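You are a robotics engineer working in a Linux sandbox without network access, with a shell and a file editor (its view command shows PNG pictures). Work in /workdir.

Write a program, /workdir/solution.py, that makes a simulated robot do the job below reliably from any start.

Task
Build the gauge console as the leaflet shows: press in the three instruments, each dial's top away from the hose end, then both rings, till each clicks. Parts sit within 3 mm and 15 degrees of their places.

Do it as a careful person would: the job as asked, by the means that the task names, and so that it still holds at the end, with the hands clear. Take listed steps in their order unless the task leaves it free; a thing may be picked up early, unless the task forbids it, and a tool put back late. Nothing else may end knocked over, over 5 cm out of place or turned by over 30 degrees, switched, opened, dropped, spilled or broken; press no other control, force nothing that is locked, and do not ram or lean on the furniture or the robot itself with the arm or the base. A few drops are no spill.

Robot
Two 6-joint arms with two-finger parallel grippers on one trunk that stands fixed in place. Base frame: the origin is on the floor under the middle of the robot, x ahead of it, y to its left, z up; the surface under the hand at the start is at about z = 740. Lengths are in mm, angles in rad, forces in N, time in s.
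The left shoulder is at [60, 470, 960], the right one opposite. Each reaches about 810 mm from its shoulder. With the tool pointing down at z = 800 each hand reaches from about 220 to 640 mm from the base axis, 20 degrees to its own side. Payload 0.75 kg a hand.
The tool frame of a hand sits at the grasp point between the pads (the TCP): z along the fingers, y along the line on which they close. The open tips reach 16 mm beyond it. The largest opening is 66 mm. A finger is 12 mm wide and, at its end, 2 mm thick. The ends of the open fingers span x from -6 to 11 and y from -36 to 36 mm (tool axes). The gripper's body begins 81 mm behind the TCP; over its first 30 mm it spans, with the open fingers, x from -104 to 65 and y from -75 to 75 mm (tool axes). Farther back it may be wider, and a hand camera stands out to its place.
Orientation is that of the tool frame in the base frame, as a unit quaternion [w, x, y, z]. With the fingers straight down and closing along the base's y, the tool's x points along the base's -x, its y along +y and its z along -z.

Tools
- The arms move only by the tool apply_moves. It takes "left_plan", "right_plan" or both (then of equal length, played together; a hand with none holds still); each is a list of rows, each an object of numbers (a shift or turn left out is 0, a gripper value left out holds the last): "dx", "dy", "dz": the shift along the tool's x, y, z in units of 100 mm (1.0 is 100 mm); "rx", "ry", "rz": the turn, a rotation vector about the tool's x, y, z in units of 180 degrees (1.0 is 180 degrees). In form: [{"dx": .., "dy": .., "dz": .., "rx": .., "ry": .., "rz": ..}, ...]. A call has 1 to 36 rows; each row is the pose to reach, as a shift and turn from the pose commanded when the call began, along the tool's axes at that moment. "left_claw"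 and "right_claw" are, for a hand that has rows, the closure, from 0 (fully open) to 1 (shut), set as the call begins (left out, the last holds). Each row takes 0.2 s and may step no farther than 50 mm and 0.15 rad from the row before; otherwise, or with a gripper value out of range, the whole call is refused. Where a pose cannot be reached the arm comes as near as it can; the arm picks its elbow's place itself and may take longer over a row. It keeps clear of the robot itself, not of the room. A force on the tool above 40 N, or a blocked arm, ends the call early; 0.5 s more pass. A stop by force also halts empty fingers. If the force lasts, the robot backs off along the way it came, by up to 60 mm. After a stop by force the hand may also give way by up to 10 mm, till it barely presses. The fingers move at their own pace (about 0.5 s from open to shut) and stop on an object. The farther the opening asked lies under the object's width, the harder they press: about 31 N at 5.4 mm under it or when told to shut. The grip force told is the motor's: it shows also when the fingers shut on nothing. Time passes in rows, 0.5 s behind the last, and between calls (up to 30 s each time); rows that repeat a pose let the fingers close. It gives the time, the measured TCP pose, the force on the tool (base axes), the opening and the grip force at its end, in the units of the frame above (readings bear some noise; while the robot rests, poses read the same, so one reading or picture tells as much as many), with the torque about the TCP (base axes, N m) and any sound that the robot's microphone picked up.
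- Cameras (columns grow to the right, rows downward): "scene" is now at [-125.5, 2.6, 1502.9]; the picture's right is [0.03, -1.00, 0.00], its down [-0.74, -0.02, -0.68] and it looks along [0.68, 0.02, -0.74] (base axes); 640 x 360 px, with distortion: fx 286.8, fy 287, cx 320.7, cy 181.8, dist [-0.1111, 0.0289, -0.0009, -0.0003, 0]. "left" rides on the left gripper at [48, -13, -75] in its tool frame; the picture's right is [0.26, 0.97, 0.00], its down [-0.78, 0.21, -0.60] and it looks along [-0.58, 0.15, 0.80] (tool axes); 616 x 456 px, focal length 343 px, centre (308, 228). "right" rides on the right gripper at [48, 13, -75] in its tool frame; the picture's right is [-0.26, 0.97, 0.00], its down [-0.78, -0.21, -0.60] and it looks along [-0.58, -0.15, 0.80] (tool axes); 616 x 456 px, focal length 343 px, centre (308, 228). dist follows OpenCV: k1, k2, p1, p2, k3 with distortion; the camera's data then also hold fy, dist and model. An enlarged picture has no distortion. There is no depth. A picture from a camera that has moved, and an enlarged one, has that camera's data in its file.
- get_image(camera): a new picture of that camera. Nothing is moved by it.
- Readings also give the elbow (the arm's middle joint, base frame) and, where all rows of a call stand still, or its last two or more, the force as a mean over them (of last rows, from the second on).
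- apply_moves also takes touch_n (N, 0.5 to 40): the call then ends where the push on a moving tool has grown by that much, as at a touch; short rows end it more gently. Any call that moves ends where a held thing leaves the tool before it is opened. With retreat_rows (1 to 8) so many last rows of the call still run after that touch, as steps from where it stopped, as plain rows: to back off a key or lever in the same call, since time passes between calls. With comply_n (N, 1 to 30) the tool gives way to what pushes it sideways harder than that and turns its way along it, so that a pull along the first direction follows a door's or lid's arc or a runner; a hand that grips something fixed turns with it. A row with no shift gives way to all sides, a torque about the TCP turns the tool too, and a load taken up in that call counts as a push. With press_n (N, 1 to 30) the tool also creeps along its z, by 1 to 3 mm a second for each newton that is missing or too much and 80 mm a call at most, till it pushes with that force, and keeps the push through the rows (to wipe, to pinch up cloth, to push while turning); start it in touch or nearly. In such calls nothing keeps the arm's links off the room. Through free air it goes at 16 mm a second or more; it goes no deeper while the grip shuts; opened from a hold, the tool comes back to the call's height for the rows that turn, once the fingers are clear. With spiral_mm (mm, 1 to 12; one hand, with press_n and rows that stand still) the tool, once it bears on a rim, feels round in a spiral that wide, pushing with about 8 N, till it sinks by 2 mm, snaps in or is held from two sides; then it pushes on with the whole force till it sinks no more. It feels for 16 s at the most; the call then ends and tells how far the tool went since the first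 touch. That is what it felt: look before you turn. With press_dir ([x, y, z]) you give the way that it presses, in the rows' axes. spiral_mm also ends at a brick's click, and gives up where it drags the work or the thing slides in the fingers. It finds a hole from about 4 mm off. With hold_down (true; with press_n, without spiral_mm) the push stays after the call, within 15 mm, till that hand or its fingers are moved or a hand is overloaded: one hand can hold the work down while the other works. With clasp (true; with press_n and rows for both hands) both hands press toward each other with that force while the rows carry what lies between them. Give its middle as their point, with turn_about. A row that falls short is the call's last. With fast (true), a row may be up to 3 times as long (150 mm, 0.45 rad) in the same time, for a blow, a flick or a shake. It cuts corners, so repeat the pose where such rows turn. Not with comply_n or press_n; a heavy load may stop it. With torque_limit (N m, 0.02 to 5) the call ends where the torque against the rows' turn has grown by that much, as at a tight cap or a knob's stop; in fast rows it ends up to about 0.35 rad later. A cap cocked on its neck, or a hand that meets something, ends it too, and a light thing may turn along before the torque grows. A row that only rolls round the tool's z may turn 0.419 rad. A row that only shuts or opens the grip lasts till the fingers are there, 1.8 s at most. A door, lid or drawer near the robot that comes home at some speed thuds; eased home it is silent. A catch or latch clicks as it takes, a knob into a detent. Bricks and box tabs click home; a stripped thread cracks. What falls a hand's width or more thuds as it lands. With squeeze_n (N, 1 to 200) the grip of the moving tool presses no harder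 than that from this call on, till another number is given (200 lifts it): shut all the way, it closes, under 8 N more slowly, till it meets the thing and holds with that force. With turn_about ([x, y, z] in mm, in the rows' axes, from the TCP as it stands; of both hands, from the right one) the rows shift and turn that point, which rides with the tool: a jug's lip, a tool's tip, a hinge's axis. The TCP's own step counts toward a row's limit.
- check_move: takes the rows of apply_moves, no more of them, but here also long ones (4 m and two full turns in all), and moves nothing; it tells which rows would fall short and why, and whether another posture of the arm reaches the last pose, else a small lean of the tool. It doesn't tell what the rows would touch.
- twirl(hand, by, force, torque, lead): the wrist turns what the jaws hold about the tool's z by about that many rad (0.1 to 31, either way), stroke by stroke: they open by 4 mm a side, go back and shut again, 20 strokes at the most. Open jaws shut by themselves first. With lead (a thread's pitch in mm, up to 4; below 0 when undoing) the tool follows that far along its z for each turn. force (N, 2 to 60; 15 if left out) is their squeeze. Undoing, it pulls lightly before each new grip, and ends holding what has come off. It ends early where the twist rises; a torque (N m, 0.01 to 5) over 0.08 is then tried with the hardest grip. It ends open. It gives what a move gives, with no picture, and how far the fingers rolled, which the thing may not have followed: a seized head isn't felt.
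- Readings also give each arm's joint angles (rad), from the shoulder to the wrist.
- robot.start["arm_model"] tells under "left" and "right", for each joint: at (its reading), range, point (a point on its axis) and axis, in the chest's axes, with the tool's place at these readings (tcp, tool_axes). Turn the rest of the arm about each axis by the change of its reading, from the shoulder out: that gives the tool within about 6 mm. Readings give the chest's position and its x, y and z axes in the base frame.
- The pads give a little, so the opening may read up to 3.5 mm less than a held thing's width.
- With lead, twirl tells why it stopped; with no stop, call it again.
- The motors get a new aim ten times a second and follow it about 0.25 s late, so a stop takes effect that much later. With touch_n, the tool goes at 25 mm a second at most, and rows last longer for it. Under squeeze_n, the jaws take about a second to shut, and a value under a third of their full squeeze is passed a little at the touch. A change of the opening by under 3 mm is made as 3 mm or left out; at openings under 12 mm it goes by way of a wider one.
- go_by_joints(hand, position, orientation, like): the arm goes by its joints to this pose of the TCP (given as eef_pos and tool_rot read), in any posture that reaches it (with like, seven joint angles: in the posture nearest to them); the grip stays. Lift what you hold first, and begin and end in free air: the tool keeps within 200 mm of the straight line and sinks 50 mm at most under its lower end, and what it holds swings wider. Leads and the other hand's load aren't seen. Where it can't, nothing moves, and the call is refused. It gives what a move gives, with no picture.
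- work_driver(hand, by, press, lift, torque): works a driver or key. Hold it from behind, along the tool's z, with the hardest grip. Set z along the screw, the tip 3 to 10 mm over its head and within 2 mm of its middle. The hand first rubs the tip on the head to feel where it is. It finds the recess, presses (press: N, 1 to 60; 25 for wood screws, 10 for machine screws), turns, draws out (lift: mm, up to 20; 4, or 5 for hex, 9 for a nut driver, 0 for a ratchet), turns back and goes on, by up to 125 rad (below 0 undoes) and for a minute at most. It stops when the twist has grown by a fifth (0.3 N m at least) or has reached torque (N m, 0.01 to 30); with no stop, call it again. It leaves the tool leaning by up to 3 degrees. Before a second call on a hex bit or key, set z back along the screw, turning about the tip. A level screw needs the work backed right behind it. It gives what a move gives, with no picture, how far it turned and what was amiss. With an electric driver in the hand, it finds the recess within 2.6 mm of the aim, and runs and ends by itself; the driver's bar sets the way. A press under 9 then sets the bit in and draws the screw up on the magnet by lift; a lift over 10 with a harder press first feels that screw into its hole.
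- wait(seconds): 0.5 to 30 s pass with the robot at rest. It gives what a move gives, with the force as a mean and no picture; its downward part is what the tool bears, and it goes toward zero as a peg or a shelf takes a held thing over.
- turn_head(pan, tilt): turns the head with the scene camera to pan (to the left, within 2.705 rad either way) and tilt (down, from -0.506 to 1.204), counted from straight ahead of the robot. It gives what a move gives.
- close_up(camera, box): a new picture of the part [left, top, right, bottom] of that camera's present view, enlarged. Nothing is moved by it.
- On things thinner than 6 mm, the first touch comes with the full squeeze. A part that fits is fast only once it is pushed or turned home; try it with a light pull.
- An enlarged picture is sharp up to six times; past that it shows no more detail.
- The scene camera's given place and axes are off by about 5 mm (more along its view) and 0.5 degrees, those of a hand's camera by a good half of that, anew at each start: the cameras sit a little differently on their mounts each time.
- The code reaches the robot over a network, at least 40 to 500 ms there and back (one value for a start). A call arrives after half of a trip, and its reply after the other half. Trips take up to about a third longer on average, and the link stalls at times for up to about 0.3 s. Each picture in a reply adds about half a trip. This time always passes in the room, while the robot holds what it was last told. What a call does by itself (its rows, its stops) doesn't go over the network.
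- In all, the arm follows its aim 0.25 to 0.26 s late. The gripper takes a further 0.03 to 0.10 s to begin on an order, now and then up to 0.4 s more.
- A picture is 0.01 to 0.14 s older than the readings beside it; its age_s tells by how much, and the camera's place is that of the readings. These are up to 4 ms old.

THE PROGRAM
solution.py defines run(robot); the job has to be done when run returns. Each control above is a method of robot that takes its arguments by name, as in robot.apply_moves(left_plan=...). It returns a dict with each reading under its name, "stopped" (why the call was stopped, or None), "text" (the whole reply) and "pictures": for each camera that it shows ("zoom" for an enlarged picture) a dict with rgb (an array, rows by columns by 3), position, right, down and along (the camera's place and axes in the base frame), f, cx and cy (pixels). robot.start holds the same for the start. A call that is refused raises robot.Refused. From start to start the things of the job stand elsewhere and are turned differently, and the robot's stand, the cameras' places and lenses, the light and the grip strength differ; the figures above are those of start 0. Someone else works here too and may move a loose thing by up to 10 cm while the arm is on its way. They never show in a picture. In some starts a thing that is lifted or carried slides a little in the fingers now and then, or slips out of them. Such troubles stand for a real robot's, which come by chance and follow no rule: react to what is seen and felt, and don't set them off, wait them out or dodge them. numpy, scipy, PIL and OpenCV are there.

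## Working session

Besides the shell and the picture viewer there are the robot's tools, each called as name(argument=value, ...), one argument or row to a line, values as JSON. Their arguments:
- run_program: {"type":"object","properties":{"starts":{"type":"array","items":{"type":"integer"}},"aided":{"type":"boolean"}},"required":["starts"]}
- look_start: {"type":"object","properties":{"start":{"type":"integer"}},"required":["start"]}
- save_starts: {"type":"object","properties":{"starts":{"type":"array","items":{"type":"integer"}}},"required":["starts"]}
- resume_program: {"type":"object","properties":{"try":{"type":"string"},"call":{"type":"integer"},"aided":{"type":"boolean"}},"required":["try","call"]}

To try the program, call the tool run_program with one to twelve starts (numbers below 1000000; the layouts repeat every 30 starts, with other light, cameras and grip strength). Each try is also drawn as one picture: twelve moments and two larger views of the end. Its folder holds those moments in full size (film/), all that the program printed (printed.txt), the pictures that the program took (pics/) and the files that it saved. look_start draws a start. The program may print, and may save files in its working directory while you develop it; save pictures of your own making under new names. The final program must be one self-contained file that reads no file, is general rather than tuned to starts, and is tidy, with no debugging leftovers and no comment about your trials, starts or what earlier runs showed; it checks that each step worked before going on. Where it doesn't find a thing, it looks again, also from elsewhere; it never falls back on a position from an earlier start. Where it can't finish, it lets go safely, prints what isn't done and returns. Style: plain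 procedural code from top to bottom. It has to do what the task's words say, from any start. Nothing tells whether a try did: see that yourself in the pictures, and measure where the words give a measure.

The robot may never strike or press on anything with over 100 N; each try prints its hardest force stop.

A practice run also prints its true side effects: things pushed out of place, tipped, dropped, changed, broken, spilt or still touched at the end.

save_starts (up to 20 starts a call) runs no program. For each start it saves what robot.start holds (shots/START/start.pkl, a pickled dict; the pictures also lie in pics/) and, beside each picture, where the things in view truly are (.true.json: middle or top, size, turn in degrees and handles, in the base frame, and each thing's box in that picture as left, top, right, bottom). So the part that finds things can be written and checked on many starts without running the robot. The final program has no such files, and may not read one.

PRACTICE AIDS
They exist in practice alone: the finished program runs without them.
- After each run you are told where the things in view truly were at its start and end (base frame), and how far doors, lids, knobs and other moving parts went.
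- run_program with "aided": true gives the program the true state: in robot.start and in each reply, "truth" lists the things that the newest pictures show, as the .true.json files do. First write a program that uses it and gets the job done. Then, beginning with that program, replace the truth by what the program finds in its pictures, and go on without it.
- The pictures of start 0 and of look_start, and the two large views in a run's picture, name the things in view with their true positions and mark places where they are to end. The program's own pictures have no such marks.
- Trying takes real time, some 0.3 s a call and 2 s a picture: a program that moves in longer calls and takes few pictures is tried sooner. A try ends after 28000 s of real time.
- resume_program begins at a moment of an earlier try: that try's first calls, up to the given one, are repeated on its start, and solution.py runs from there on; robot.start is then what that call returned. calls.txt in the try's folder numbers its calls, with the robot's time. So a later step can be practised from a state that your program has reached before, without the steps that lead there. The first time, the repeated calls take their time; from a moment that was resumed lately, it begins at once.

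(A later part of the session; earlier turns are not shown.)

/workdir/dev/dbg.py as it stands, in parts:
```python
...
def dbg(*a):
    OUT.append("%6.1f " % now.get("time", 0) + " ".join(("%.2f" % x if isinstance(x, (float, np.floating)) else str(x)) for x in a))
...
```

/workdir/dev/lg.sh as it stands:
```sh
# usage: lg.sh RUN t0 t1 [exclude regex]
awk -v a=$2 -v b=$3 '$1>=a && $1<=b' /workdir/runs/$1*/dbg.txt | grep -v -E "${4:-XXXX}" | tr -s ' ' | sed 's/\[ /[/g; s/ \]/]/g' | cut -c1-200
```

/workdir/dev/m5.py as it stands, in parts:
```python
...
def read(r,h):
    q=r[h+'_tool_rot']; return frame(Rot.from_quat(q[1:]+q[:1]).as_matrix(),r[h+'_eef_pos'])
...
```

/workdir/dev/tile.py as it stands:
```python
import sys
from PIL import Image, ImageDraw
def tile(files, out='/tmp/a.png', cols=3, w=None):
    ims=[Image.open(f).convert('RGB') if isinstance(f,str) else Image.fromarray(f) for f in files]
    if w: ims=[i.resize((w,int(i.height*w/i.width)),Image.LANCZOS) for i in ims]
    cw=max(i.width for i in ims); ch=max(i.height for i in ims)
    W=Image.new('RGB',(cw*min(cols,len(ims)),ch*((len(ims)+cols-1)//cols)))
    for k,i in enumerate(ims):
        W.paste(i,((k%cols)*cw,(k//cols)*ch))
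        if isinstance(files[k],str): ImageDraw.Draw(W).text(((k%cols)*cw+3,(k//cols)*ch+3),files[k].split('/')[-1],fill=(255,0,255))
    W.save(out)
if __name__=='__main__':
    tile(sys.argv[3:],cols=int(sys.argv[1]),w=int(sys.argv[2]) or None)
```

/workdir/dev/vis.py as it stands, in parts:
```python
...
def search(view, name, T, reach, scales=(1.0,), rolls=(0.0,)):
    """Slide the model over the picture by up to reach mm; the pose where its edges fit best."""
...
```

```bash
cd /workdir/dev; sh lg.sh 017_start5 100 205 ' mv |spots' | cut -c1-160; echo; sh lg.sh 017_start6 95 160 ' mv |spots' | cut -c1-160; echo; sh lg.sh 017_start3 185 290 ' mv |spots|part ' | cut -c1-160
```

```text
 103.2 PLAN depth gauge right home ease 11.2 lean 44 [517.24 -96.52 751.] [589.57 24.79 757.3] -65 0
 108.6 hover [-0.58 0.78 2.21 0.08 0.3 0.14] T[510 -100 763] -155 0
 110.7 part [516.58 -95.62 752.87] yaw -64 tilt 0.4 off [-8.11 6.73 10.26] T[510 -100 763] -155 0
 112.5 part [517.3 -96.37 752.54] yaw -65 tilt 0.3 off [-2.47 -0.56 -1.45] T[510 -100 763] -155 0
 115.8 part [516.93 -96.04 752.67] yaw -65 tilt 0.3 off [-0.41 -2.65 -3.06] T[510 -100 763] -155 0
 119.4 part [516.92 -96.04 752.71] yaw -65 tilt 0.3 off [-1.87 -2.7 -5.03] T[510 -100 763] -155 0
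 123.0 part [517.69 -95.46 754.77] yaw -65 tilt 0.3 off [-1.31 -3. -7.74] T[510 -100 763] -155 0
 126.5 part [516.74 -96.05 752.73] yaw -65 tilt 0.3 off [-1.02 -3.52 -2.57] T[510 -100 763] -155 0
 130.1 part [516.86 -96.24 752.7] yaw -65 tilt 0.4 off [-1.96 -1.85 -3.55] T[510 -100 763] -155 0
 133.7 part [516.86 -95.93 752.4] yaw -65 tilt 0.4 off [-1.18 -1.98 -2.07] T[510 -100 763] -155 0
 135.7 width 44.40 32.40
 136.9 grip by right [-0.01 -0.27 -0.09 -0.18 0.22 0.13] from planned [-0.34 -0.38 3.51 0.17 0.28 -0.26]
 139.3 grip by right [0.09 -0.14 -0.05 -0.07 -0.03 0.02] from planned [-0.18 -0.36 3.46 0.16 0.2 -0.25]
 148.4 PLAN depth gauge right home ease 11.2 lean 44 [516.54 -96.32 751.] [589.57 24.79 757.3] -65 0
 153.8 hover [-1. 0.96 2.33 0.06 0.34 -0.01] T[509 -100 763] -155 0
 156.1 part [515.53 -95.51 752.49] yaw -65 tilt 0.4 off [-8.99 7.21 9.77] T[509 -100 763] -155 0
 157.9 part [516.44 -95.87 752.8] yaw -65 tilt 0.3 off [-1.95 0.11 -1.77] T[509 -100 763] -155 0
 161.3 part [516.29 -95.89 752.73] yaw -65 tilt 0.3 off [-2.84 -2.35 -4.01] T[509 -100 763] -155 0
 164.9 part [517.14 -96.83 752.22] yaw -64 tilt 0.2 off [-2.34 -0.19 -2.84] T[509 -100 763] -155 0
 167.9 part [516.61 -95.82 752.96] yaw -65 tilt 0.3 off [-0.85 -2.18 -4.68] T[509 -100 763] -155 0
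 171.5 part [516.31 -95.96 752.49] yaw -65 tilt 0.3 off [-1.67 -2.84 -5.06] T[509 -100 763] -155 0
 175.1 part [516.1 -95.89 752.7] yaw -65 tilt 0.3 off [-2.24 -2.61 -5.49] T[509 -100 763] -155 0
 178.7 part [516.13 -96. 752.55] yaw -65 tilt 0.3 off [-3. -3.68 -5.08] T[509 -100 763] -155 0
 180.7 width 44.40 32.70
 181.9 grip by right [-0.32 0.13 -0.02 0.01 0.24 0.29] from planned [-0.5 -0.34 5.12 0.43 0.65 -0.13]
 184.4 grip by right [0.04 -0.04 -0.01 0.01 -0.02 0.03] from planned [-0.46 -0.32 5.11 0.45 0.65 -0.1]
 193.7 PLAN depth gauge right home ease 11.2 lean 44 [515.61 -96.21 751.] [589.57 24.79 757.3] -65 0
 199.1 hover [-0.97 0.7 2.18 -0.08 0.29 -0.1] T[508 -100 763] -155 0
 201.4 part [514.82 -95.45 752.57] yaw -65 tilt 0.4 off [-8.06 6.6 10.51] T[508 -100 763] -155 0
 203.2 part [515.46 -95.67 752.66] yaw -65 tilt 0.3 off [-1.24 -1.71 -4.08] T[508 -100 763] -155 0

 95.1 part [525.38 143.57 751.91] yaw 50 tilt 0.4 off [-0.99 0.27 -1.58] T[530 145 765] -40 0
 97.6 part [525.41 143.67 751.75] yaw 50 tilt 0.3 off [-1.11 0.61 -1.61] T[530 145 765] -40 0
 100.1 part [525.51 144.04 751.5] yaw 50 tilt 0.6 off [-1.28 -0.23 -2.19] T[530 145 765] -40 0
 102.7 part [525.44 143.29 751.86] yaw 50 tilt 0.2 off [-1.37 0.22 -1.87] T[530 145 765] -40 0
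 104.4 width 51.00 33.10
 105.8 grip by left [-0.09 0.27 0.02 0.39 0.37 0.34] from planned [0.97 -0.9 1.84 0.35 -0.25 -0.32]
 105.8 watch -6.7 free 10.9 room 81 d 320 swing 0.79 lean 0.50
 111.0 boot by watcher [-0.87 -0.25 0.04 -0.18 -0.18 -0.06]
 114.6 grip by right [0.01 0.9 -0.48 -0.87 -0.08 0.49] from planned [0.97 0.03 1.43 -0.49 -0.36 0.2]
 114.6 at [-2.13 3.36 1.16 -0.39 0.26 0.7] T[523 21 791] -90 5
 116.0 grip by right [-0.63 -0.76 -0.3 -0.14 0.24 0.18] from planned [0.33 -0.71 1.12 -0.62 -0.13 0.4]
 116.0 at [-0.78 1.93 -2.78 0.38 0.35 0.02] T[525 19 787] -91 5
 118.1 grip by right [0.17 1.69 -0.61 0.26 0.19 0.05] from planned [0.47 1.01 0.61 -0.36 0.06 0.45]
 118.1 at [0.83 1.88 -2.46 0.34 0.03 0.08] T[527 18 788] -91 5
 119.4 grip by right [0.3 -0.95 1.28 -0.14 -0.34 -0.05] from planned [0.84 -0.01 1.81 -0.49 -0.27 0.38]
 119.4 at [-0.58 0.44 -1.35 0.26 -0.03 -0.02] T[525 18 788] -91 5
 127.2 bear 7 [1.8, -2.2, 13.0] 51.00 room 0.132 None
 127.2 in [-0.05 -0.58 1.5 -0.29 0.2 -0.6] model [-0.15 1.69 0.93] T[524 20 772] -91 1
 128.5 bear 12 [-3.1, 3.2, 7.7] 51.00 room 0.135 None
 130.3 bear 17 [1.0, -0.7, 18.5] 51.00 room 0.111 None
 131.4 ! apply_moves None [] {'heard': 'snap'}
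 131.4 bear 21 [3.7, -3.4, 18.3] 51.00 room 0.105 snap
 132.8 bear 13 [1.3, -1.3, 16.4] 51.00 room 0.120 None
 134.6 bear 5 [-7.3, 5.3, 1.4] 51.00 room 0.149 None
 138.7 seated ['snap'] [-0.91 0.16 0.52 -0.66 0.06 0.31] T[524 21 772] -91 0
 143.0 PLAN depth gauge right home ease 10.8 lean 42 [506.25 -101.02 751.] [578.36 18.76 757.3] -65 0
 147.8 hover [0.58 0.11 1.98 0.24 -0.24 0.27] T[510 -100 763] -155 0
 149.7 part [507.05 -101.58 752.42] yaw -65 tilt 0.3 off [-10.98 5.39 8.75] T[510 -100 763] -155 0
 151.2 part [507.67 -101.77 752.97] yaw -65 tilt 0.3 off [-0.32 -0.23 -1.96] T[510 -100 763] -155 0
 153.8 part [507.53 -101.8 752.58] yaw -65 tilt 0.3 off [-0.18 -0.98 -1.64] T[510 -100 763] -155 0
 156.3 part [507.06 -101.54 752.68] yaw -65 tilt 0.4 off [0.1 -1.1 -1.67] T[510 -100 763] -155 0
 158.9 part [507.13 -101.42 752.62] yaw -65 tilt 0.3 off [-0.43 -1.09 -2.39] T[510 -100 763] -155 0

 187.9 boot by watcher [-3.05 1.31 0.44 -0.23 0.18 -0.36]
 192.3 grip by right [-1.66 4.5 -1.16 0.24 0.42 -0.48] from planned [-1.14 3.9 -0.95 -0.01 0.09 -0.45]
 192.3 at [-1.65 4.79 2.75 0.17 0.56 -0.51] T[581 20 791] -91 5
 194.5 grip by right [0.53 -0.28 0.05 0.06 -0.05 -0.] from planned [-0.61 3.62 -0.96 0.06 0.04 -0.46]
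 194.5 at [0.64 0.68 -1.37 0.1 -0.03 0.03] T[583 17 787] -90 5
 201.8 bear 7 [-1.5, 1.2, 10.2] 44.50 room 0.125 None
 201.8 in [0.26 0.01 0.16 -0.32 0.34 0.13] model [0.81 2.78 -0.67] T[581 20 770] -90 0
 203.4 bear 12 [-0.2, 0.3, 12.1] 44.50 room 0.119 None
 204.9 bear 17 [0.6, -1.4, 15.8] 44.50 room 0.107 None
 206.4 bear 21 [1.4, -1.7, 20.8] 44.50 room 0.094 None
 207.9 ! apply_moves None [] {'heard': 'snap'}
 207.9 bear 25 [3.4, -2.3, 23.9] 44.50 room 0.084 snap
 209.9 bear 13 [0.8, -0.7, 15.8] 44.50 room 0.114 None
 211.8 bear 5 [-2.9, 2.6, 5.3] 44.50 room 0.142 None
 216.6 seated ['snap', 'snap'] [-0.29 -0.4 0.53 -0.24 0.27 0.79] T[581 20 769] -90 0
 221.2 PLAN compass right stage ease 17.1 lean 10 [555.21 -171.73 751.] [499.21 -94.54 751.] 30 -36
 227.4 hover [0.88 -1.43 0.8 -0.27 0.04 -0.05] T[565 -175 765] -60 0
 250.4 width 38.50 33.40
 251.9 grip by right [0.41 0.24 -0.14 -0.43 0.12 -0.09] from planned [0.69 0.16 2.22 -0.13 -0.04 0.07]
 254.5 grip by right [-0.15 -0.12 0.11 -0.09 0.12 -0.01] from planned [0.5 0.13 2.33 -0.14 0.11 0.05]
 263.6 PLAN compass right stage ease 17.1 lean 10 [554.31 -171.32 751.] [499.21 -94.54 751.] 29 -36
 269.4 hover [1.13 -1.65 0.88 -0.35 -0.04 0.87] T[564 -174 765] -60 0
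 275.4 width 38.30 32.90
 276.8 grip by right [0.44 0.19 0.15 -0.44 -0.21 -0.27] from planned [0.88 0.31 0.94 -0.46 -0.11 -0.2]
 281.9 grip by right [-0.38 0.1 0.17 0.17 0.34 -0.02] from planned [0.51 0.17 1.11 -0.52 0.27 -0.22]
```

```bash
cd /workdir/dev; sh lg.sh 017_start5 108 135 'spots|part' | cut -c1-120; cat > m10.py <<'EOF'
import re,glob,sys,numpy as np
np.set_printoptions(precision=1, suppress=True, linewidth=220)
for f in sorted(glob.glob("../runs/%s_start*/dbg.txt"%sys.argv[1])):
    L=open(f).read().split("\n"); D={"l":[],"r":[]}
    for i,l in enumerate(L[:-1]):
        m=re.search(r"mv (\w) err \[(.*?)\] way \[(.*?)\] dq \[(.*?)\]",l)
        if m and " part " in L[i+1]: D[m[1]].append(np.r_[np.fromstring(m[2],sep=" ")[:3],np.fromstring(m[3],sep=" "),np.fromstring(m[4],sep=" ")])
    for h in D:
        A=np.array(D[h]); A=A[(A[:,4]==1)&(A[:,5]==-1)]
        print(f[8:18],h,len(A),"err",A[:,:3].mean(0),A[:,:3].std(0),"dq",A[:,9:].mean(0),A[:,9:].std(0))
EOF
python3 m10.py 017; sh lg.sh 017_start3 290 460 ' mv |spots|part ' | cut -c1-160 | head -40
```

```text
 108.6 mv r err [-2. -0.7 -2.1 0. 0.1 -0.1] way [0 1 1 -1 -1 1] dq [2 -4 14 1 -5 9] F [1.3, 1.4, 0.3]
 108.6 hover [-0.58 0.78 2.21 0.08 0.3 0.14] T[510 -100 763] -155 0
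 110.7 mv r err [0.5 -0.5 -1.4 -0.2 0.3 -0.] way [1 1 -1 0 -1 1] dq [-2 6 -8 3 4 -7] F [-3.9, -4.4, 0.7]
 112.5 mv r err [-1.6 -1.4 -1.8 0.1 0.3 0.] way [-1 1 1 -1 -1 1] dq [0 -7 18 3 -8 5] F [1.1, 0.3, 1.4]
 115.8 mv r err [-0.6 -2.1 -2.9 -0.3 0.3 -0.] way [-1 1 1 -1 -1 0] dq [-2 1 8 0 -3 1] F [-0.2, 1.4, 2.2]
 119.4 mv r err [-1.6 -2.5 -5. -0.4 0.4 -0.1] way [-1 1 1 -1 -1 0] dq [-1 3 10 2 -3 3] F [0.2, -0.1, 1.3]
 123.0 mv r err [-0.3 -2.3 -5.7 -0.3 0.4 0.3] way [-1 1 1 -1 -1 0] dq [-3 4 12 0 -11 -1] F [-3.1, -3.4, 1.1]
 126.5 mv r err [-1.6 -3.8 -4.6 -0.6 0.6 -0.2] way [-1 1 1 -1 -1 0] dq [-2 2 12 3 0 0] F [-3.2, -3.4, 1.0]
 130.1 mv r err [-1.6 -1.9 -3.6 -0.2 0.4 -0.2] way [-1 1 1 -1 -1 0] dq [-1 2 6 4 0 2] F [0.5, -0.1, 1.3]
 133.7 mv r err [-1. -1.5 -2.4 -0.2 0.3 -0.2] way [-1 1 1 -1 -1 0] dq [-1 2 4 3 1 1] F [0.7, 0.6, 1.4]
017_start0 l 9 err [-0.6  0.3 -0.6] [0.5 0.5 1.1] dq [ 0.6 -0.2  2.7 -2.6  0.3  4.3] [1.6 2.9 3.2 6.9 2.2 6.7]
017_start0 r 4 err [-0.2 -0.4 -0.7] [0.6 0.5 0.8] dq [-0.8  2.  -2.   1.   3.  -0.5] [0.4 3.5 7.  0.7 3.8 1.1]
017_start2 l 7 err [-0.2 -0.1  0.9] [0.5 0.8 1.1] dq [-0.1 -2.4  1.7  2.   0.1  0.9] [0.6 4.  6.5 5.  3.1 5.9]
017_start2 r 7 err [-0.4 -0.4 -1. ] [0.9 1.2 0.9] dq [-0.3 -0.7  4.6  1.4 -3.7 -0.1] [ 1.7  7.  11.8  1.2  6.1  1.5]
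017_start3 l 19 err [-0.4  0.3 -0.1] [0.7 0.7 1.4] dq [ 0.  -1.1  2.3  0.6 -0.3  0.3] [ 1.2  3.2  6.5  9.6  5.6 10.6]
017_start3 r 15 err [-0.5 -0.6 -1.9] [0.6 0.7 0.4] dq [-0.1  2.8  0.8 -1.   0.   0.7] [1.7 3.3 6.6 1.5 5.3 3.4]
017_start5 l 1 err [-0.5 -0.2 -1.1] [0. 0. 0.] dq [ 0. -2.  9.  2. -9. -3.] [0. 0. 0. 0. 0. 0.]
017_start5 r 13 err [-0.  -0.7 -2. ] [0.4 0.6 0.7] dq [-1.1  4.  -1.5  1.5  0.2  0.2] [1.  3.6 6.1 1.6 4.1 3.9]
017_start6 l 11 err [-1.  -0.2 -1.6] [0.6 0.3 0.3] dq [1.4 2.5 0.5 0.1 0.6 1.6] [1.1 1.4 3.  3.  3.3 5.1]
017_start6 r 41 err [ 0.1 -0.4 -1.7] [0.6 0.6 0.9] dq [-1.   4.1 -3.3  2.   0.7  0.2] [1.1 2.1 3.7 2.6 3.3 2.7]
017_start7 l 5 err [ 0.2 -0.   0.6] [0.4 0.3 1.1] dq [ 0.2  0.  -1.8 -4.8  2.4  6. ] [0.7 4.1 6.5 8.4 6.1 9.1]
017_start7 r 7 err [-0.5 -0.2 -1.5] [0.5 0.7 0.9] dq [-0.1  2.7 -0.6  0.4  1.3  1.7] [0.6 3.  6.1 1.3 5.6 3.3]
 290.7 PLAN compass left home ease 10.8 lean 50 [500.05 -92.79 751.] [627.22 20.73 757.3] -36 -0
 296.8 hover [0.63 -2.29 0.83 0.07 -0.03 -0.74] T[508 -96 765] -126 0
 303.5 width 38.30 32.90
 304.9 grip by left [-0.07 -0.57 0.47 0.03 0.29 -0.21] from planned [-0.11 -0.27 -1.13 -0.26 0.25 0.48]
 304.9 watch -10.5 free 7.9 room 89 d 320 swing 0.79 lean 0.65
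 304.9 UNREACHABLE right [603.54 -154.37 965.65] [0.35 1.05 0.31 0.56 1.52 -1.1] -0.00
 308.7 grip by left [0.12 0.04 -0.01 0.03 -0.05 -0.43] from planned [-0.04 -0.16 -1.14 -0.21 0.22 0.04]
 317.1 PLAN compass left home ease 10.8 lean 50 [501.2 -93.42 751.] [627.22 20.73 757.3] -36 -0
 323.2 hover [1.08 -2.15 0.91 0.04 -0.08 -0.24] T[509 -96 765] -126 0
 329.7 width 38.30 32.90
 331.2 grip by left [-0.77 0.97 0.65 2.31 2.76 -13.34] from planned [-1.27 0.34 -0.24 0.2 3.34 -13.84]
 331.2 watch -14.7 free 3.7 room 87 d 320 swing 0.79 lean 0.65
 331.2 UNREACHABLE right [603.54 -154.37 965.65] [0.35 1.05 0.31 0.56 1.52 -1.1] -0.00
 335.5 grip by left [-0.1 0.13 0.04 0.36 0.25 8.64] from planned [-1.42 0.43 -0.2 0.68 3.69 -5.2]
 347.0 PLAN compass left home ease 10.8 lean 50 [502.04 -94.99 751.] [627.22 20.73 757.3] -31 -0
 352.9 hover [0.61 -2.24 0.2 0.14 -0.1 -0.74] T[510 -98 765] -121 0
 359.7 width 38.30 33.60
 361.2 grip by left [0.22 -0.56 0.27 0.25 -0.15 -0.41] from planned [-0.12 -0.01 -1.56 0.09 0.02 0.07]
 361.2 watch -10.9 free 7.6 room 88 d 320 swing 0.79 lean 0.65
 361.2 UNREACHABLE right [603.54 -154.37 965.65] [0.35 1.05 0.31 0.56 1.52 -1.1] -0.00
 364.8 grip by left [-0.07 0.02 0.03 -0.03 0.02 0.23] from planned [-0.2 -0.03 -1.53 0.05 0.03 0.3]
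 373.1 PLAN compass left home ease 10.8 lean 50 [502.23 -95.14 751.] [627.22 20.73 757.3] -30 -0
 378.9 hover [1.1 -2.11 0.24 0.11 -0.06 -0.82] T[511 -98 765] -120 0
 385.5 width 38.30 32.90
 387.0 grip by left [0.32 -0.9 0.49 0.03 0.06 0.52] from planned [0.39 -0.41 -0.27 -0.02 0.05 -0.25]
 387.0 watch -10.3 free 8.2 room 88 d 320 swing 0.79 lean 0.65
 387.0 UNREACHABLE right [603.54 -154.37 965.65] [0.35 1.05 0.31 0.56 1.52 -1.1] -0.00
 390.6 grip by left [-0.56 0.8 0.16 2.07 2.68 -10.58] from planned [-0.5 -0.01 -0.11 0.4 3.42 -10.83]
 402.7 PLAN compass left home ease 10.8 lean 50 [507.85 -94.51 751.] [627.22 20.73 757.3] -19 -0
 408.6 hover [0.67 -2.22 -0.03 0.11 -0.04 -0.02] T[516 -97 765] -109 0
 418.4 width 38.30 33.30
 419.9 grip by left [0.04 -0.39 0.44 -0.06 0.04 -0.1] from planned [-0.91 0.25 -0.45 -0.21 0.22 -0.74]
 419.9 watch -11.3 free 7.2 room 84 d 320 swing 0.79 lean 0.65
 419.9 UNREACHABLE right [603.54 -154.37 965.65] [0.35 1.05 0.31 0.56 1.52 -1.1] -0.00
 423.4 grip by left [0.1 -0.04 -0.03 0.02 -0.1 0.9] from planned [-0.8 0.25 -0.48 -0.15 0.14 0.17]
 432.1 PLAN compass left home ease 10.8 lean 50 [507.65 -94.91 751.] [627.22 20.73 757.3] -19 -0
 438.0 hover [1.24 -2.57 1.74 0.02 -0.09 -0.53] T[516 -98 765] -109 0
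 444.3 width 38.30 33.50
 445.8 grip by left [0.1 -0.2 -0.18 0.1 -0.19 0.06] from planned [-0.88 0.44 -0.41 0.24 -0.26 -0.18]
 445.8 watch -11.2 free 7.3 room 84 d 320 swing 0.79 lean 0.65
```

```bash
cd /workdir/dev; cat show.py; python3 show.py 017_start3 | awk '$2>300 && $2<392' | head -40
```

```text
import sys,glob,pickle,cv2,numpy as np
from tile import tile
d=glob.glob(f'/workdir/runs/{sys.argv[1]}*')[0]; D=pickle.load(open(d+'/log.pkl','rb'))['drawn']
if len(sys.argv)<3:
    print(' | '.join(f"{i} {x['time']:.0f}s {x['label']}" for i,x in enumerate(D))); sys.exit()
idx=eval('np.r_['+sys.argv[2]+']'); cols=int(sys.argv[3]); w=int(sys.argv[4]); ims=[]
for i in idx:
    if i>=len(D): break
    x=D[i]; im=(255*(x['rgb']/255.)**.7).astype(np.uint8)
    for q in x['uv']: cv2.circle(im,(int(np.clip(q[0],-9,2000)*16),int(np.clip(q[1],-9,2000)*16)),20 if w>=500 else 30,(255,0,255),-1,cv2.LINE_AA,4)
    cv2.putText(im,f"{i} {x['time']:.0f}s {x['label']}",(4,22),0,.7,(0,255,0),2); ims.append(im)
tile(ims,cols=cols,w=w)
```

```bash
cd /workdir/dev; python3 show.py 017_start3 | tr '|' '\n' | awk '{t=$2+0} t>300 && t<392' | tr '\n' '|'
```

```text
 82 301s compass 0.64 0.50 | 83 305s compass 0.68 0.46 | 84 305s survey | 85 309s compass 0.68 0.43 | 86 317s survey | 87 317s compass 0.64 0.52 | 88 323s compass 0.90 0.62 | 89 326s compass 0.74 0.57 | 90 328s compass 0.67 0.45 | 91 331s compass 0.54 0.04 | 92 331s survey | 93 336s compass 0.53 0.03 | 94 347s survey | 95 347s compass 0.69 0.51 | 96 353s compass 0.87 0.66 | 97 355s compass 0.70 0.57 | 98 358s compass 0.66 0.50 | 99 361s compass 0.68 0.50 | 100 361s survey | 101 365s compass 0.71 0.49 | 102 373s survey | 103 373s compass 0.64 0.52 | 104 379s compass 0.94 0.67 | 105 381s compass 0.71 0.57 | 106 383s compass 0.67 0.54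 | 107 387s compass 0.70 0.50 | 108 387s survey | 109 391s compass 0.54 0.03 |
```

```bash
cd /workdir/dev; python3 show.py 017_start3 88,90,91,93,107,109 3 500
```

```text
(no output)
```

View /tmp/a.png

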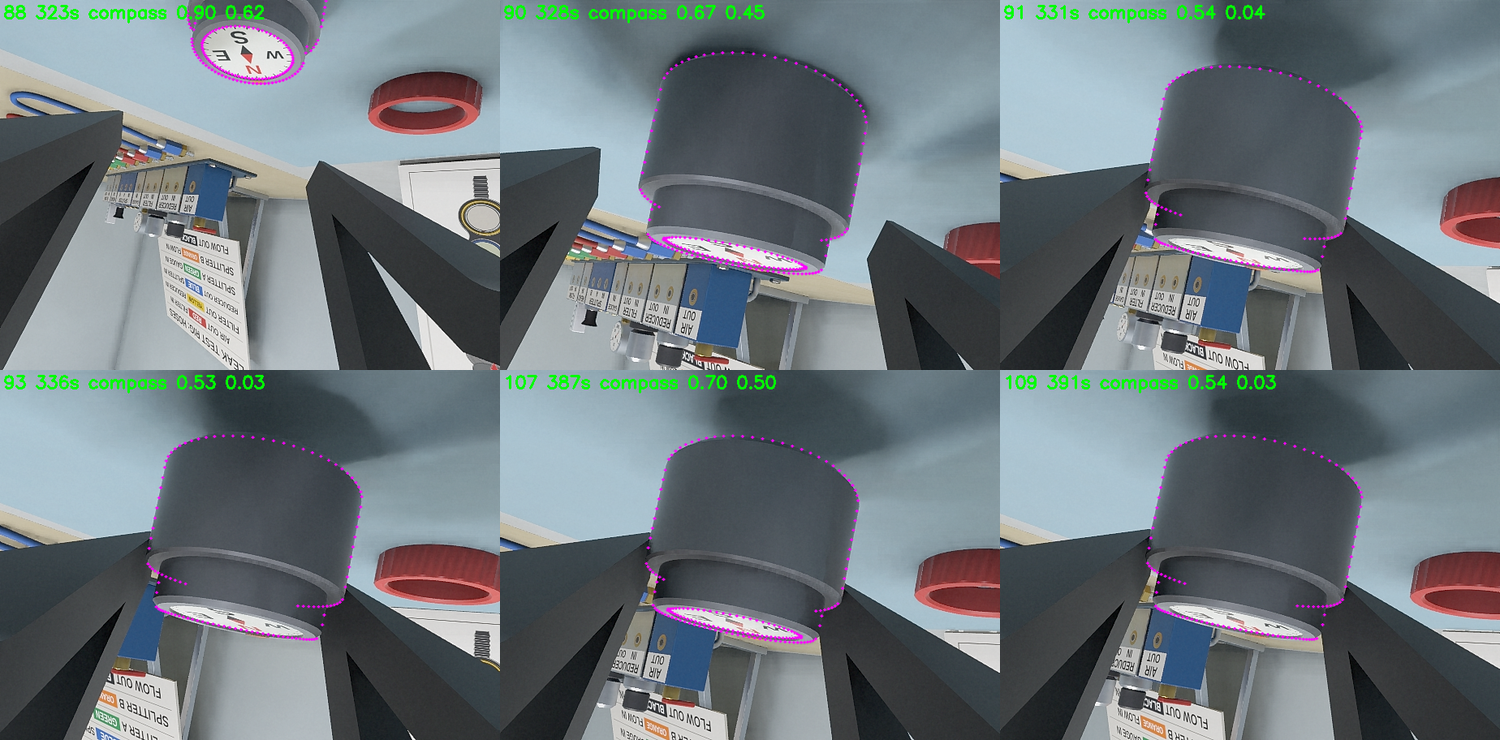

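```bash
cd /workdir/dev; cat > m10.py <<'EOF'
import re,glob,sys,numpy as np
np.set_printoptions(precision=1, suppress=True, linewidth=220)
D={"l":[],"r":[]}
for f in sorted(glob.glob("../runs/%s_start*/dbg.txt"%sys.argv[1])):
    L=open(f).read().split("\n")
    for i,l in enumerate(L[:-1]):
        m=re.search(r"mv (\w) err \[(.*?)\] way \[(.*?)\] dq \[(.*?)\]",l)
        if m and "bear" not in L[i+1]: D[m[1]].append(np.r_[np.fromstring(m[2],sep=" ")[:3],np.fromstring(m[3],sep=" "),np.fromstring(m[4],sep=" "), " part " in L[i+1], "grip by" in L[i+1]])
for h in D:
    A=np.array(D[h])
    for tag,sel in (("pick",A[:,15]==1),("held",A[:,16]==1),("other",A[:,15]+A[:,16]==0)):
        print(h,tag," | ".join("j%d "%j+" ".join("%+d: %.1f (%d)"%(w,np.median(A[sel&(A[:,3+j]==w),9+j]),(sel&(A[:,3+j]==w)).sum()) for w in (-1,1) if (sel&(A[:,3+j]==w)).any()) for j in (0,1,2,4)))
EOF
python3 m10.py 017; grep -h -E "snap|pop" ../runs/017_start*/dbg.txt | grep bear | tr -s ' ' | cut -c8-70 | paste - - ; grep -h " in " ../runs/017_start*/dbg.txt | tr -s ' ' | cut -c1-130
```

```text
l pick j0 -1: 0.0 (57) +1: 0.0 (18) | j1 -1: 4.0 (3) +1: 0.0 (77) | j2 -1: 2.0 (52) +1: 1.0 (28) | j4 -1: -2.0 (28) +1: 1.0 (39)
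l held j0 -1: 1.0 (8) +1: 0.0 (19) | j1 -1: 5.0 (40) +1: 1.0 (40) | j2 -1: -3.0 (42) +1: 2.0 (35) | j4 -1: 0.5 (42) +1: 1.0 (35)
l other j0 -1: -2.0 (17) +1: 1.0 (32) | j1 -1: 2.0 (49) +1: 0.0 (69) | j2 -1: -2.5 (52) +1: 2.0 (64) | j4 -1: -2.0 (64) +1: 2.0 (53)
r pick j0 -1: -1.0 (164) +1: -1.0 (44) | j1 -1: 0.0 (5) +1: 4.0 (203) | j2 -1: -2.0 (87) +1: 7.0 (105) | j4 -1: 0.0 (183) +1: 0.5 (26)
r held j0 +1: 0.5 (2) | j1 -1: 3.5 (36) +1: 4.0 (26) | j2 -1: 1.0 (9) +1: 9.0 (35) | j4 -1: -4.0 (14) +1: -5.0 (38)
r other j0 -1: -2.0 (28) +1: 0.0 (30) | j1 -1: 3.0 (95) +1: 1.0 (101) | j2 -1: -1.0 (110) +1: 3.0 (83) | j4 -1: 0.0 (103) +1: -1.0 (91)
ear 25 [0.4, 0.2, 25.5] 51.20 room 0.098 snap	bear 25 [1.2, -0.2, 21.6] 44.60 room 0.088 snap
bear 25 [10.0, -8.5, 21.3] 38.60 room 0.031 snap	bear 21 [1.3, -2.7, 21.3] 54.10 room 0.103 snap
bear 17 [-0.8, 0.2, 17.4] 43.20 room 0.047 snap	bear 25 [1.4, -2.1, 25.9] 50.80 room 0.077 snap
bear 21 [5.6, 5.7, 18.2] 44.40 room 0.036 snap	bear 21 [3.2, -2.7, 20.9] 38.50 room 0.049 snap
bear 21 [0.8, -0.7, 20.4] 54.30 room 0.133 snap	bear 17 [1.9, -1.2, 15.5] 42.70 room 0.068 snap
bear 21 [1.7, -0.7, 21.0] 50.80 room 0.105 snap	bear 25 [3.4, -2.3, 23.9] 44.50 room 0.084 snap
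ear 21 [2.3, -2.4, 23.0] 50.80 room 0.205 snap	bear 21 [3.7, -3.4, 18.3] 51.00 room 0.105 snap
ear 21 [-0.2, -0.2, 20.2] 50.50 room 0.069 snap	bear 25 [5.9, 5.8, 22.3] 44.50 room 0.047 snap
bear 25 [3.5, -2.8, 23.8] 38.40 room 0.019 snap	bear 21 [-1.4, 2.8, 21.4] 54.30 room 0.077 snap
bear 17 [-2.1, 2.6, 16.0] 42.60 room 0.071 snap	
 90.1 in [-0.95 0.46 0.19 0.08 -0.14 0.2 ] model [-0.53 1.43 0.19] T[524 20 772] -90 0
 168.8 in [-0.15 -2.23 1.84 -0.45 0.47 0.67] model [1.01 2.61 0.03] T[582 19 770] -91 0
 245.5 in [ 3.07 2.02 7.64 -0.07 -0.25 0.02] model [2.25 1.47 7.08] T[636 17 782] -92 0
 255.7 in [1.69 0.12 5.81 0.31 0.88 0.17] model [1.54 1.87 4.17] T[635 18 778] -92 1
 302.9 in [ 0.7 0.39 0.02 0.73 0.31 -0.17] model [ 0.54 -0.46 1.21] T[526 18 786] 70 1
 370.9 in [ 1.05 1.02 0.68 0.61 1.14 -0.1 ] model [0.62 0.75 0.33] T[636 18 785] 74 1
 100.6 in [-0.78 0.13 0.66 0.25 0.21 0.4 ] model [-0.77 1.03 0.22] T[524 20 772] -90 0
 164.1 in [-0.01 0.64 0.46 0.01 0.01 -0.39] model [ 0.95 -2.16 -0.35] T[582 20 770] -91 0
 259.6 in [3.58 3.15 8.48 0.68 0.66 0.8 ] model [3.79 2.57 9.5 ] T[636 17 783] -91 1
 274.9 in [0.61 1.93 1.23 1.97 3.28 0.14] model [1.69 3.67 0.03] T[635 18 773] -91 4
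 327.8 in [ 0.86 1.15 1.06 0.54 0.48 -0.11] model [0.38 0.07 1.21] T[525 19 786] 71 0
 412.5 in [-0.56 -3.49 3.8 4.61 3.85 -0.07] model [ 0.55 -1.55 2.17] T[636 18 786] 71 7
 103.4 in [-1.44 -0.1 1.14 -0.01 0.19 0.19] model [-1.26 0.5 1.24] T[524 20 772] -90 0
 201.8 in [ 0.26 0.01 0.16 -0.32 0.34 0.13] model [ 0.81 2.78 -0.67] T[581 20 770] -90 0
 86.7 in [-1.04 -0.97 2.98 -0.02 0.18 0.97] model [-0.54 0.44 2.41] T[524 21 773] -89 0
 127.2 in [-0.05 -0.58 1.5 -0.29 0.2 -0.6 ] model [-0.15 1.69 0.93] T[524 20 772] -91 1
 86.6 in [-1.03 -1.1 0.81 -0.39 0.03 0.4 ] model [-0.55 0.44 0.77] T[524 20 772] -90 0
 142.4 in [-0.57 1.09 1.77 0.32 0.04 -0.26] model [ 0.15 -2.64 -0.23] T[581 19 770] -91 0
 233.5 in [2.52 0.82 9.19 1.28 1.35 0.32] model [2.7 0.98 9.67] T[635 16 783] -92 2
 245.8 in [-0.02 0.76 1.45 1.26 1.78 -0.28] model [-0.16 3.14 -1.14] T[633 18 773] -92 3
 296.3 in [ 0.74 2.56 -0.55 0.38 0.12 0.2 ] model [ 0.55 -0.07 1.9 ] T[525 18 786] 71 0
 370.8 in [1.19 0.24 0.36 2.05 2.36 0.18] model [ 0.36 -1.07 1. ] T[635 18 785] 71 3
```

```bash
cd /workdir/dev; sh lg.sh 017_start0 228 266 'spots|part ' | cut -c1-150;  sh lg.sh 017_start7 218 256 'spots|part ' | cut -c1-150; python3 - <<'EOF'
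import pickle
for s,a,b in ((0,228,262),(7,218,250)):
    d = pickle.load(open("../runs/017_start%d/log.pkl"%s,"rb"))
    for m,_,r in d["log"]:
        t=r.get("time",0)
        if a<t<b and r.get("truth") and m=="apply_moves":
            print(t, [(x["name"][:5], [int(v) for v in x["centre"]], int(x.get("yaw")), x.get("tilt")) for x in r["truth"] if x["name"] in ("depth gauge capsule","compass capsule","pressure gauge capsule")])
EOF
```

```text
 233.2 mv r err [-0.1 -0.7 12.7 0.1 -1. 0.2] way [0 -1 1 1 -1 -1] dq [0 -20 -4 -5 6 0] F [2.9, 1.0, 0.5]
 233.2 boot by watcher [-1.17 0.3 -0.79 0.05 -0.11 -0.83]
 237.6 mv l err [1.1 0.6 0.6 -0.1 -0.2 0.2] way [0 1 -1 -1 -1 1] dq [-1 1 -1 -22 1 23] F [-2.8, 1.3, 2.5]
 237.6 grip by right [-0.37 2.15 -3.24 -1.16 -1.49 5.04] from planned [0.02 1.89 -2.92 0.11 0.21 2.88]
 237.6 at [0.85 2.71 3.45 -1.3 -1.71 5.24] T[635 18 795] -87 7
 239.3 mv l err [-0.5 -1. -0.7 0.2 -0.1 -0.1] way [-1 1 -1 1 -1 -1] dq [2 3 -3 3 2 -6] F [-2.0, 2.0, 2.8]
 239.3 grip by right [0.65 0.6 0.57 -0.08 -0.09 0.23] from planned [0.68 2.51 -2.38 0.04 0.11 3.11]
 239.3 at [0.2 -0.31 -0.14 0.09 -0.15 0.08] T[635 14 791] -92 5
 244.3 mv l err [2.6 1.4 6.3 -0.1 -0.2 0.2] way [-1 1 -1 1 1 -1] dq [-4 -9 -1 6 5 -7] F [-8.7, 8.4, 9.0]
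 245.5 bear 7 [-7.9, 7.7, 7.6] 38.60 room 0.096 None
 245.5 in [3.07 2.02 7.64 -0.07 -0.25 0.02] model [2.25 1.47 7.08] T[636 17 782] -92 0
 248.4 mv l err [-0.6 -0. -1.4 0.3 0.2 0.1] way [1 -1 1 -1 -1 1] dq [2 2 -2 5 6 -5] F [2.5, -3.7, -4.4]
 248.4 grip by right [-0.25 0.18 0.04 0.09 -0.08 -0.09] from planned [0.43 2.67 -2.32 0.13 0.04 3.01]
 248.4 at [-0.93 0.36 -1.36 0.38 0.07 -0.] T[634 15 790] -92 5
 254.5 mv l err [2.1 1.1 4.3 -0. -0.1 0.3] way [-1 1 -1 1 1 -1] dq [-2 -4 -6 1 10 0] F [-12.8, 10.6, 9.0]
 255.7 bear 7 [-0.1, 0.8, 2.0] 38.60 room 0.093 None
 255.7 in [1.69 0.12 5.81 0.31 0.88 0.17] model [1.54 1.87 4.17] T[635 18 778] -92 1
 257.9 bear 12 [0.2, -1.1, 12.3] 38.60 room 0.065 None
 259.3 bear 17 [0.9, -1.1, 17.6] 38.60 room 0.052 None
 260.6 bear 21 [4.4, -3.4, 19.9] 38.60 room 0.043 None
 262.0 ! apply_moves None [] {'heard': 'snap'}
 262.0 bear 25 [10.0, -8.5, 21.3] 38.60 room 0.031 snap
 264.0 bear 13 [-2.2, 2.5, 15.5] 38.60 room 0.060 None
 265.8 bear 5 [-1.7, 2.0, 2.2] 38.60 room 0.088 None
 222.4 mv l err [1.5 0.6 2.1 -0. -0.2 0.1] way [0 1 -1 -1 -1 1] dq [-2 -1 -4 4 2 -5] F [-1.3, 2.0, 2.1]
 222.4 grip by right [-2.12 2.7 -3.05 -1.15 -1.41 7.48] from planned [-3.15 3.97 -4.32 -0.24 0.71 3.08]
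 222.4 at [-0.55 3.26 5.08 -1.17 -1.58 7.59] T[634 17 796] -85 7
 224.7 mv l err [0.8 -0.5 1.6 -0.1 -0.1 -0.1] way [-1 1 -1 1 -1 -1] dq [-1 1 -6 13 3 -13] F [-4.6, 3.7, 1.2]
 224.7 grip by right [1.77 0.61 1.71 -0.13 -0.55 0.22] from planned [-1.28 4.65 -2.75 -0.32 0.14 3.28]
 224.7 at [2.63 0.04 3.31 -0.28 -0.61 0.16] T[637 14 794] -92 6
 226.8 mv l err [-0.2 0. 0.3 0.1 -0.2 0.1] way [1 1 1 1 1 -1] dq [1 -1 3 -24 -3 23] F [0.8, -0.3, 0.8]
 226.8 grip by right [0.19 0.24 -0.24 0.09 -0.05 0.03] from planned [-1.13 4.91 -2.99 -0.22 0.1 3.31]
 226.8 at [0.13 0.33 0.07 0.2 -0.22 0.14] T[634 14 791] -92 5
 232.2 mv l err [2.9 0.8 8.5 -0.1 -0.5 0.3] way [-1 1 -1 -1 1 1] dq [-2 -11 -2 -20 6 18] F [-17.5, 14.3, 10.3]
 233.5 bear 7 [-7.9, 7.0, 8.1] 38.40 room 0.064 None
 233.5 in [2.52 0.82 9.19 1.28 1.35 0.32] model [2.7 0.98 9.67] T[635 16 783] -92 2
 237.0 mv l err [-1.8 -0.6 -2.9 0.3 0.3 0.2] way [1 -1 1 1 -1 -1] dq [4 3 0 -36 5 39] F [5.6, -4.7, -3.2]
 237.0 grip by right [-0.6 -0.05 -0.41 1.37 1.7 -0.08] from planned [-1.75 4.82 -3.36 1.05 1.87 3.19]
 237.0 at [-2.62 -0.43 -3.31 1.71 2. 0.11] T[632 13 788] -92 3
 238.8 mv l err [-0.4 -0.5 -2.6 0.2 0.1 0.1] way [-1 -1 1 1 -1 -1] dq [2 6 -5 -45 2 46] F [5.4, -5.1, -2.7]
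 238.8 grip by right [-0.58 0.02 -0.48 0.01 0.08 0.36] from planned [-2.39 4.82 -3.78 1.09 1.93 3.56]
 238.8 at [-1.04 -0.34 -3.1 0.23 0.16 0.51] T[633 14 788] -92 5
 244.3 mv l err [2.1 1. 5.6 0.2 -0. 0.1] way [-1 1 -1 -1 1 1] dq [-3 -7 -7 -9 15 7] F [-16.7, 14.2, 9.0]
 245.8 bear 7 [-0.4, 0.9, 3.5] 38.40 room 0.077 None
 245.8 in [-0.02 0.76 1.45 1.26 1.78 -0.28] model [-0.16 3.14 -1.14] T[633 18 773] -92 3
 248.0 bear 12 [-2.0, 0.7, 13.8] 38.40 room 0.053 None
 249.5 bear 17 [2.3, -2.5, 17.1] 38.40 room 0.043 None
 251.1 bear 21 [1.9, -0.4, 19.5] 38.40 room 0.034 None
 252.7 ! apply_moves None [] {'heard': 'snap'}
 252.7 bear 25 [3.5, -2.8, 23.8] 38.40 room 0.019 snap
 254.8 bear 13 [4.2, -3.2, 12.9] 38.40 room 0.051 None
233.2 [('press', [523, 21, 772], -90, 0), ('depth', [581, 20, 769], -91, 0), ('compa', [511, -96, 782], -103, 0)]
237.6 [('press', [523, 21, 772], -90, 0), ('depth', [581, 20, 769], -91, 0), ('compa', [635, 18, 795], -87, 7)]
239.3 [('press', [523, 21, 772], -90, 0), ('depth', [581, 20, 769], -91, 0), ('compa', [635, 14, 791], -92, 5)]
244.3 [('press', [524, 21, 772], -91, 0), ('depth', [582, 19, 769], -92, 0), ('compa', [635, 17, 781], -92, 0)]
245.5 [('press', [524, 21, 772], -91, 0), ('depth', [582, 19, 769], -92, 0), ('compa', [636, 17, 782], -92, 0)]
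248.4 [('press', [524, 21, 772], -90, 0), ('depth', [582, 19, 769], -92, 0), ('compa', [634, 15, 790], -92, 5)]
254.5 [('press', [525, 21, 772], -91, 0), ('depth', [583, 19, 769], -92, 0), ('compa', [635, 18, 779], -92, 1)]
255.7 [('press', [525, 21, 772], -91, 0), ('depth', [583, 19, 769], -92, 0), ('compa', [635, 18, 778], -92, 1)]
257.9 [('press', [524, 21, 771], -90, 0), ('depth', [582, 20, 769], -92, 0), ('compa', [634, 19, 772], -92, 1)]
259.3 [('press', [524, 21, 771], -90, 0), ('depth', [582, 20, 769], -91, 0), ('compa', [634, 19, 772], -92, 0)]
260.6 [('press', [524, 21, 771], -90, 0), ('depth', [582, 20, 769], -91, 0), ('compa', [634, 19, 772], -92, 0)]
222.4 [('press', [523, 20, 772], -91, 0), ('depth', [581, 19, 769], -91, 0), ('compa', [634, 17, 796], -85, 7)]
224.7 [('press', [523, 20, 772], -91, 0), ('depth', [581, 19, 769], -91, 0), ('compa', [637, 14, 794], -92, 6)]
226.8 [('press', [523, 20, 772], -91, 0), ('depth', [581, 19, 769], -91, 0), ('compa', [634, 14, 791], -92, 5)]
232.2 [('press', [523, 20, 772], -91, 0), ('depth', [581, 19, 769], -91, 0), ('compa', [635, 16, 782], -92, 2)]
233.5 [('press', [523, 20, 772], -91, 0), ('depth', [581, 19, 769], -91, 0), ('compa', [635, 16, 783], -92, 2)]
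237.0 [('press', [523, 20, 772], -91, 0), ('depth', [581, 19, 769], -91, 0), ('compa', [632, 13, 788], -92, 3)]
238.8 [('press', [523, 20, 772], -91, 0), ('depth', [581, 19, 769], -91, 0), ('compa', [633, 14, 788], -92, 5)]
244.3 [('press', [524, 20, 772], -91, 0), ('depth', [582, 19, 769], -91, 0), ('compa', [634, 17, 780], -92, 2)]
245.8 [('press', [523, 20, 772], -90, 0), ('depth', [581, 19, 769], -91, 0), ('compa', [633, 18, 773], -92, 3)]
248.0 [('press', [523, 20, 771], -90, 0), ('depth', [581, 19, 769], -91, 0), ('compa', [633, 18, 772], -92, 1)]
249.5 [('press', [523, 20, 771], -90, 0), ('depth', [581, 19, 769], -91, 0), ('compa', [633, 18, 772], -92, 1)]
```

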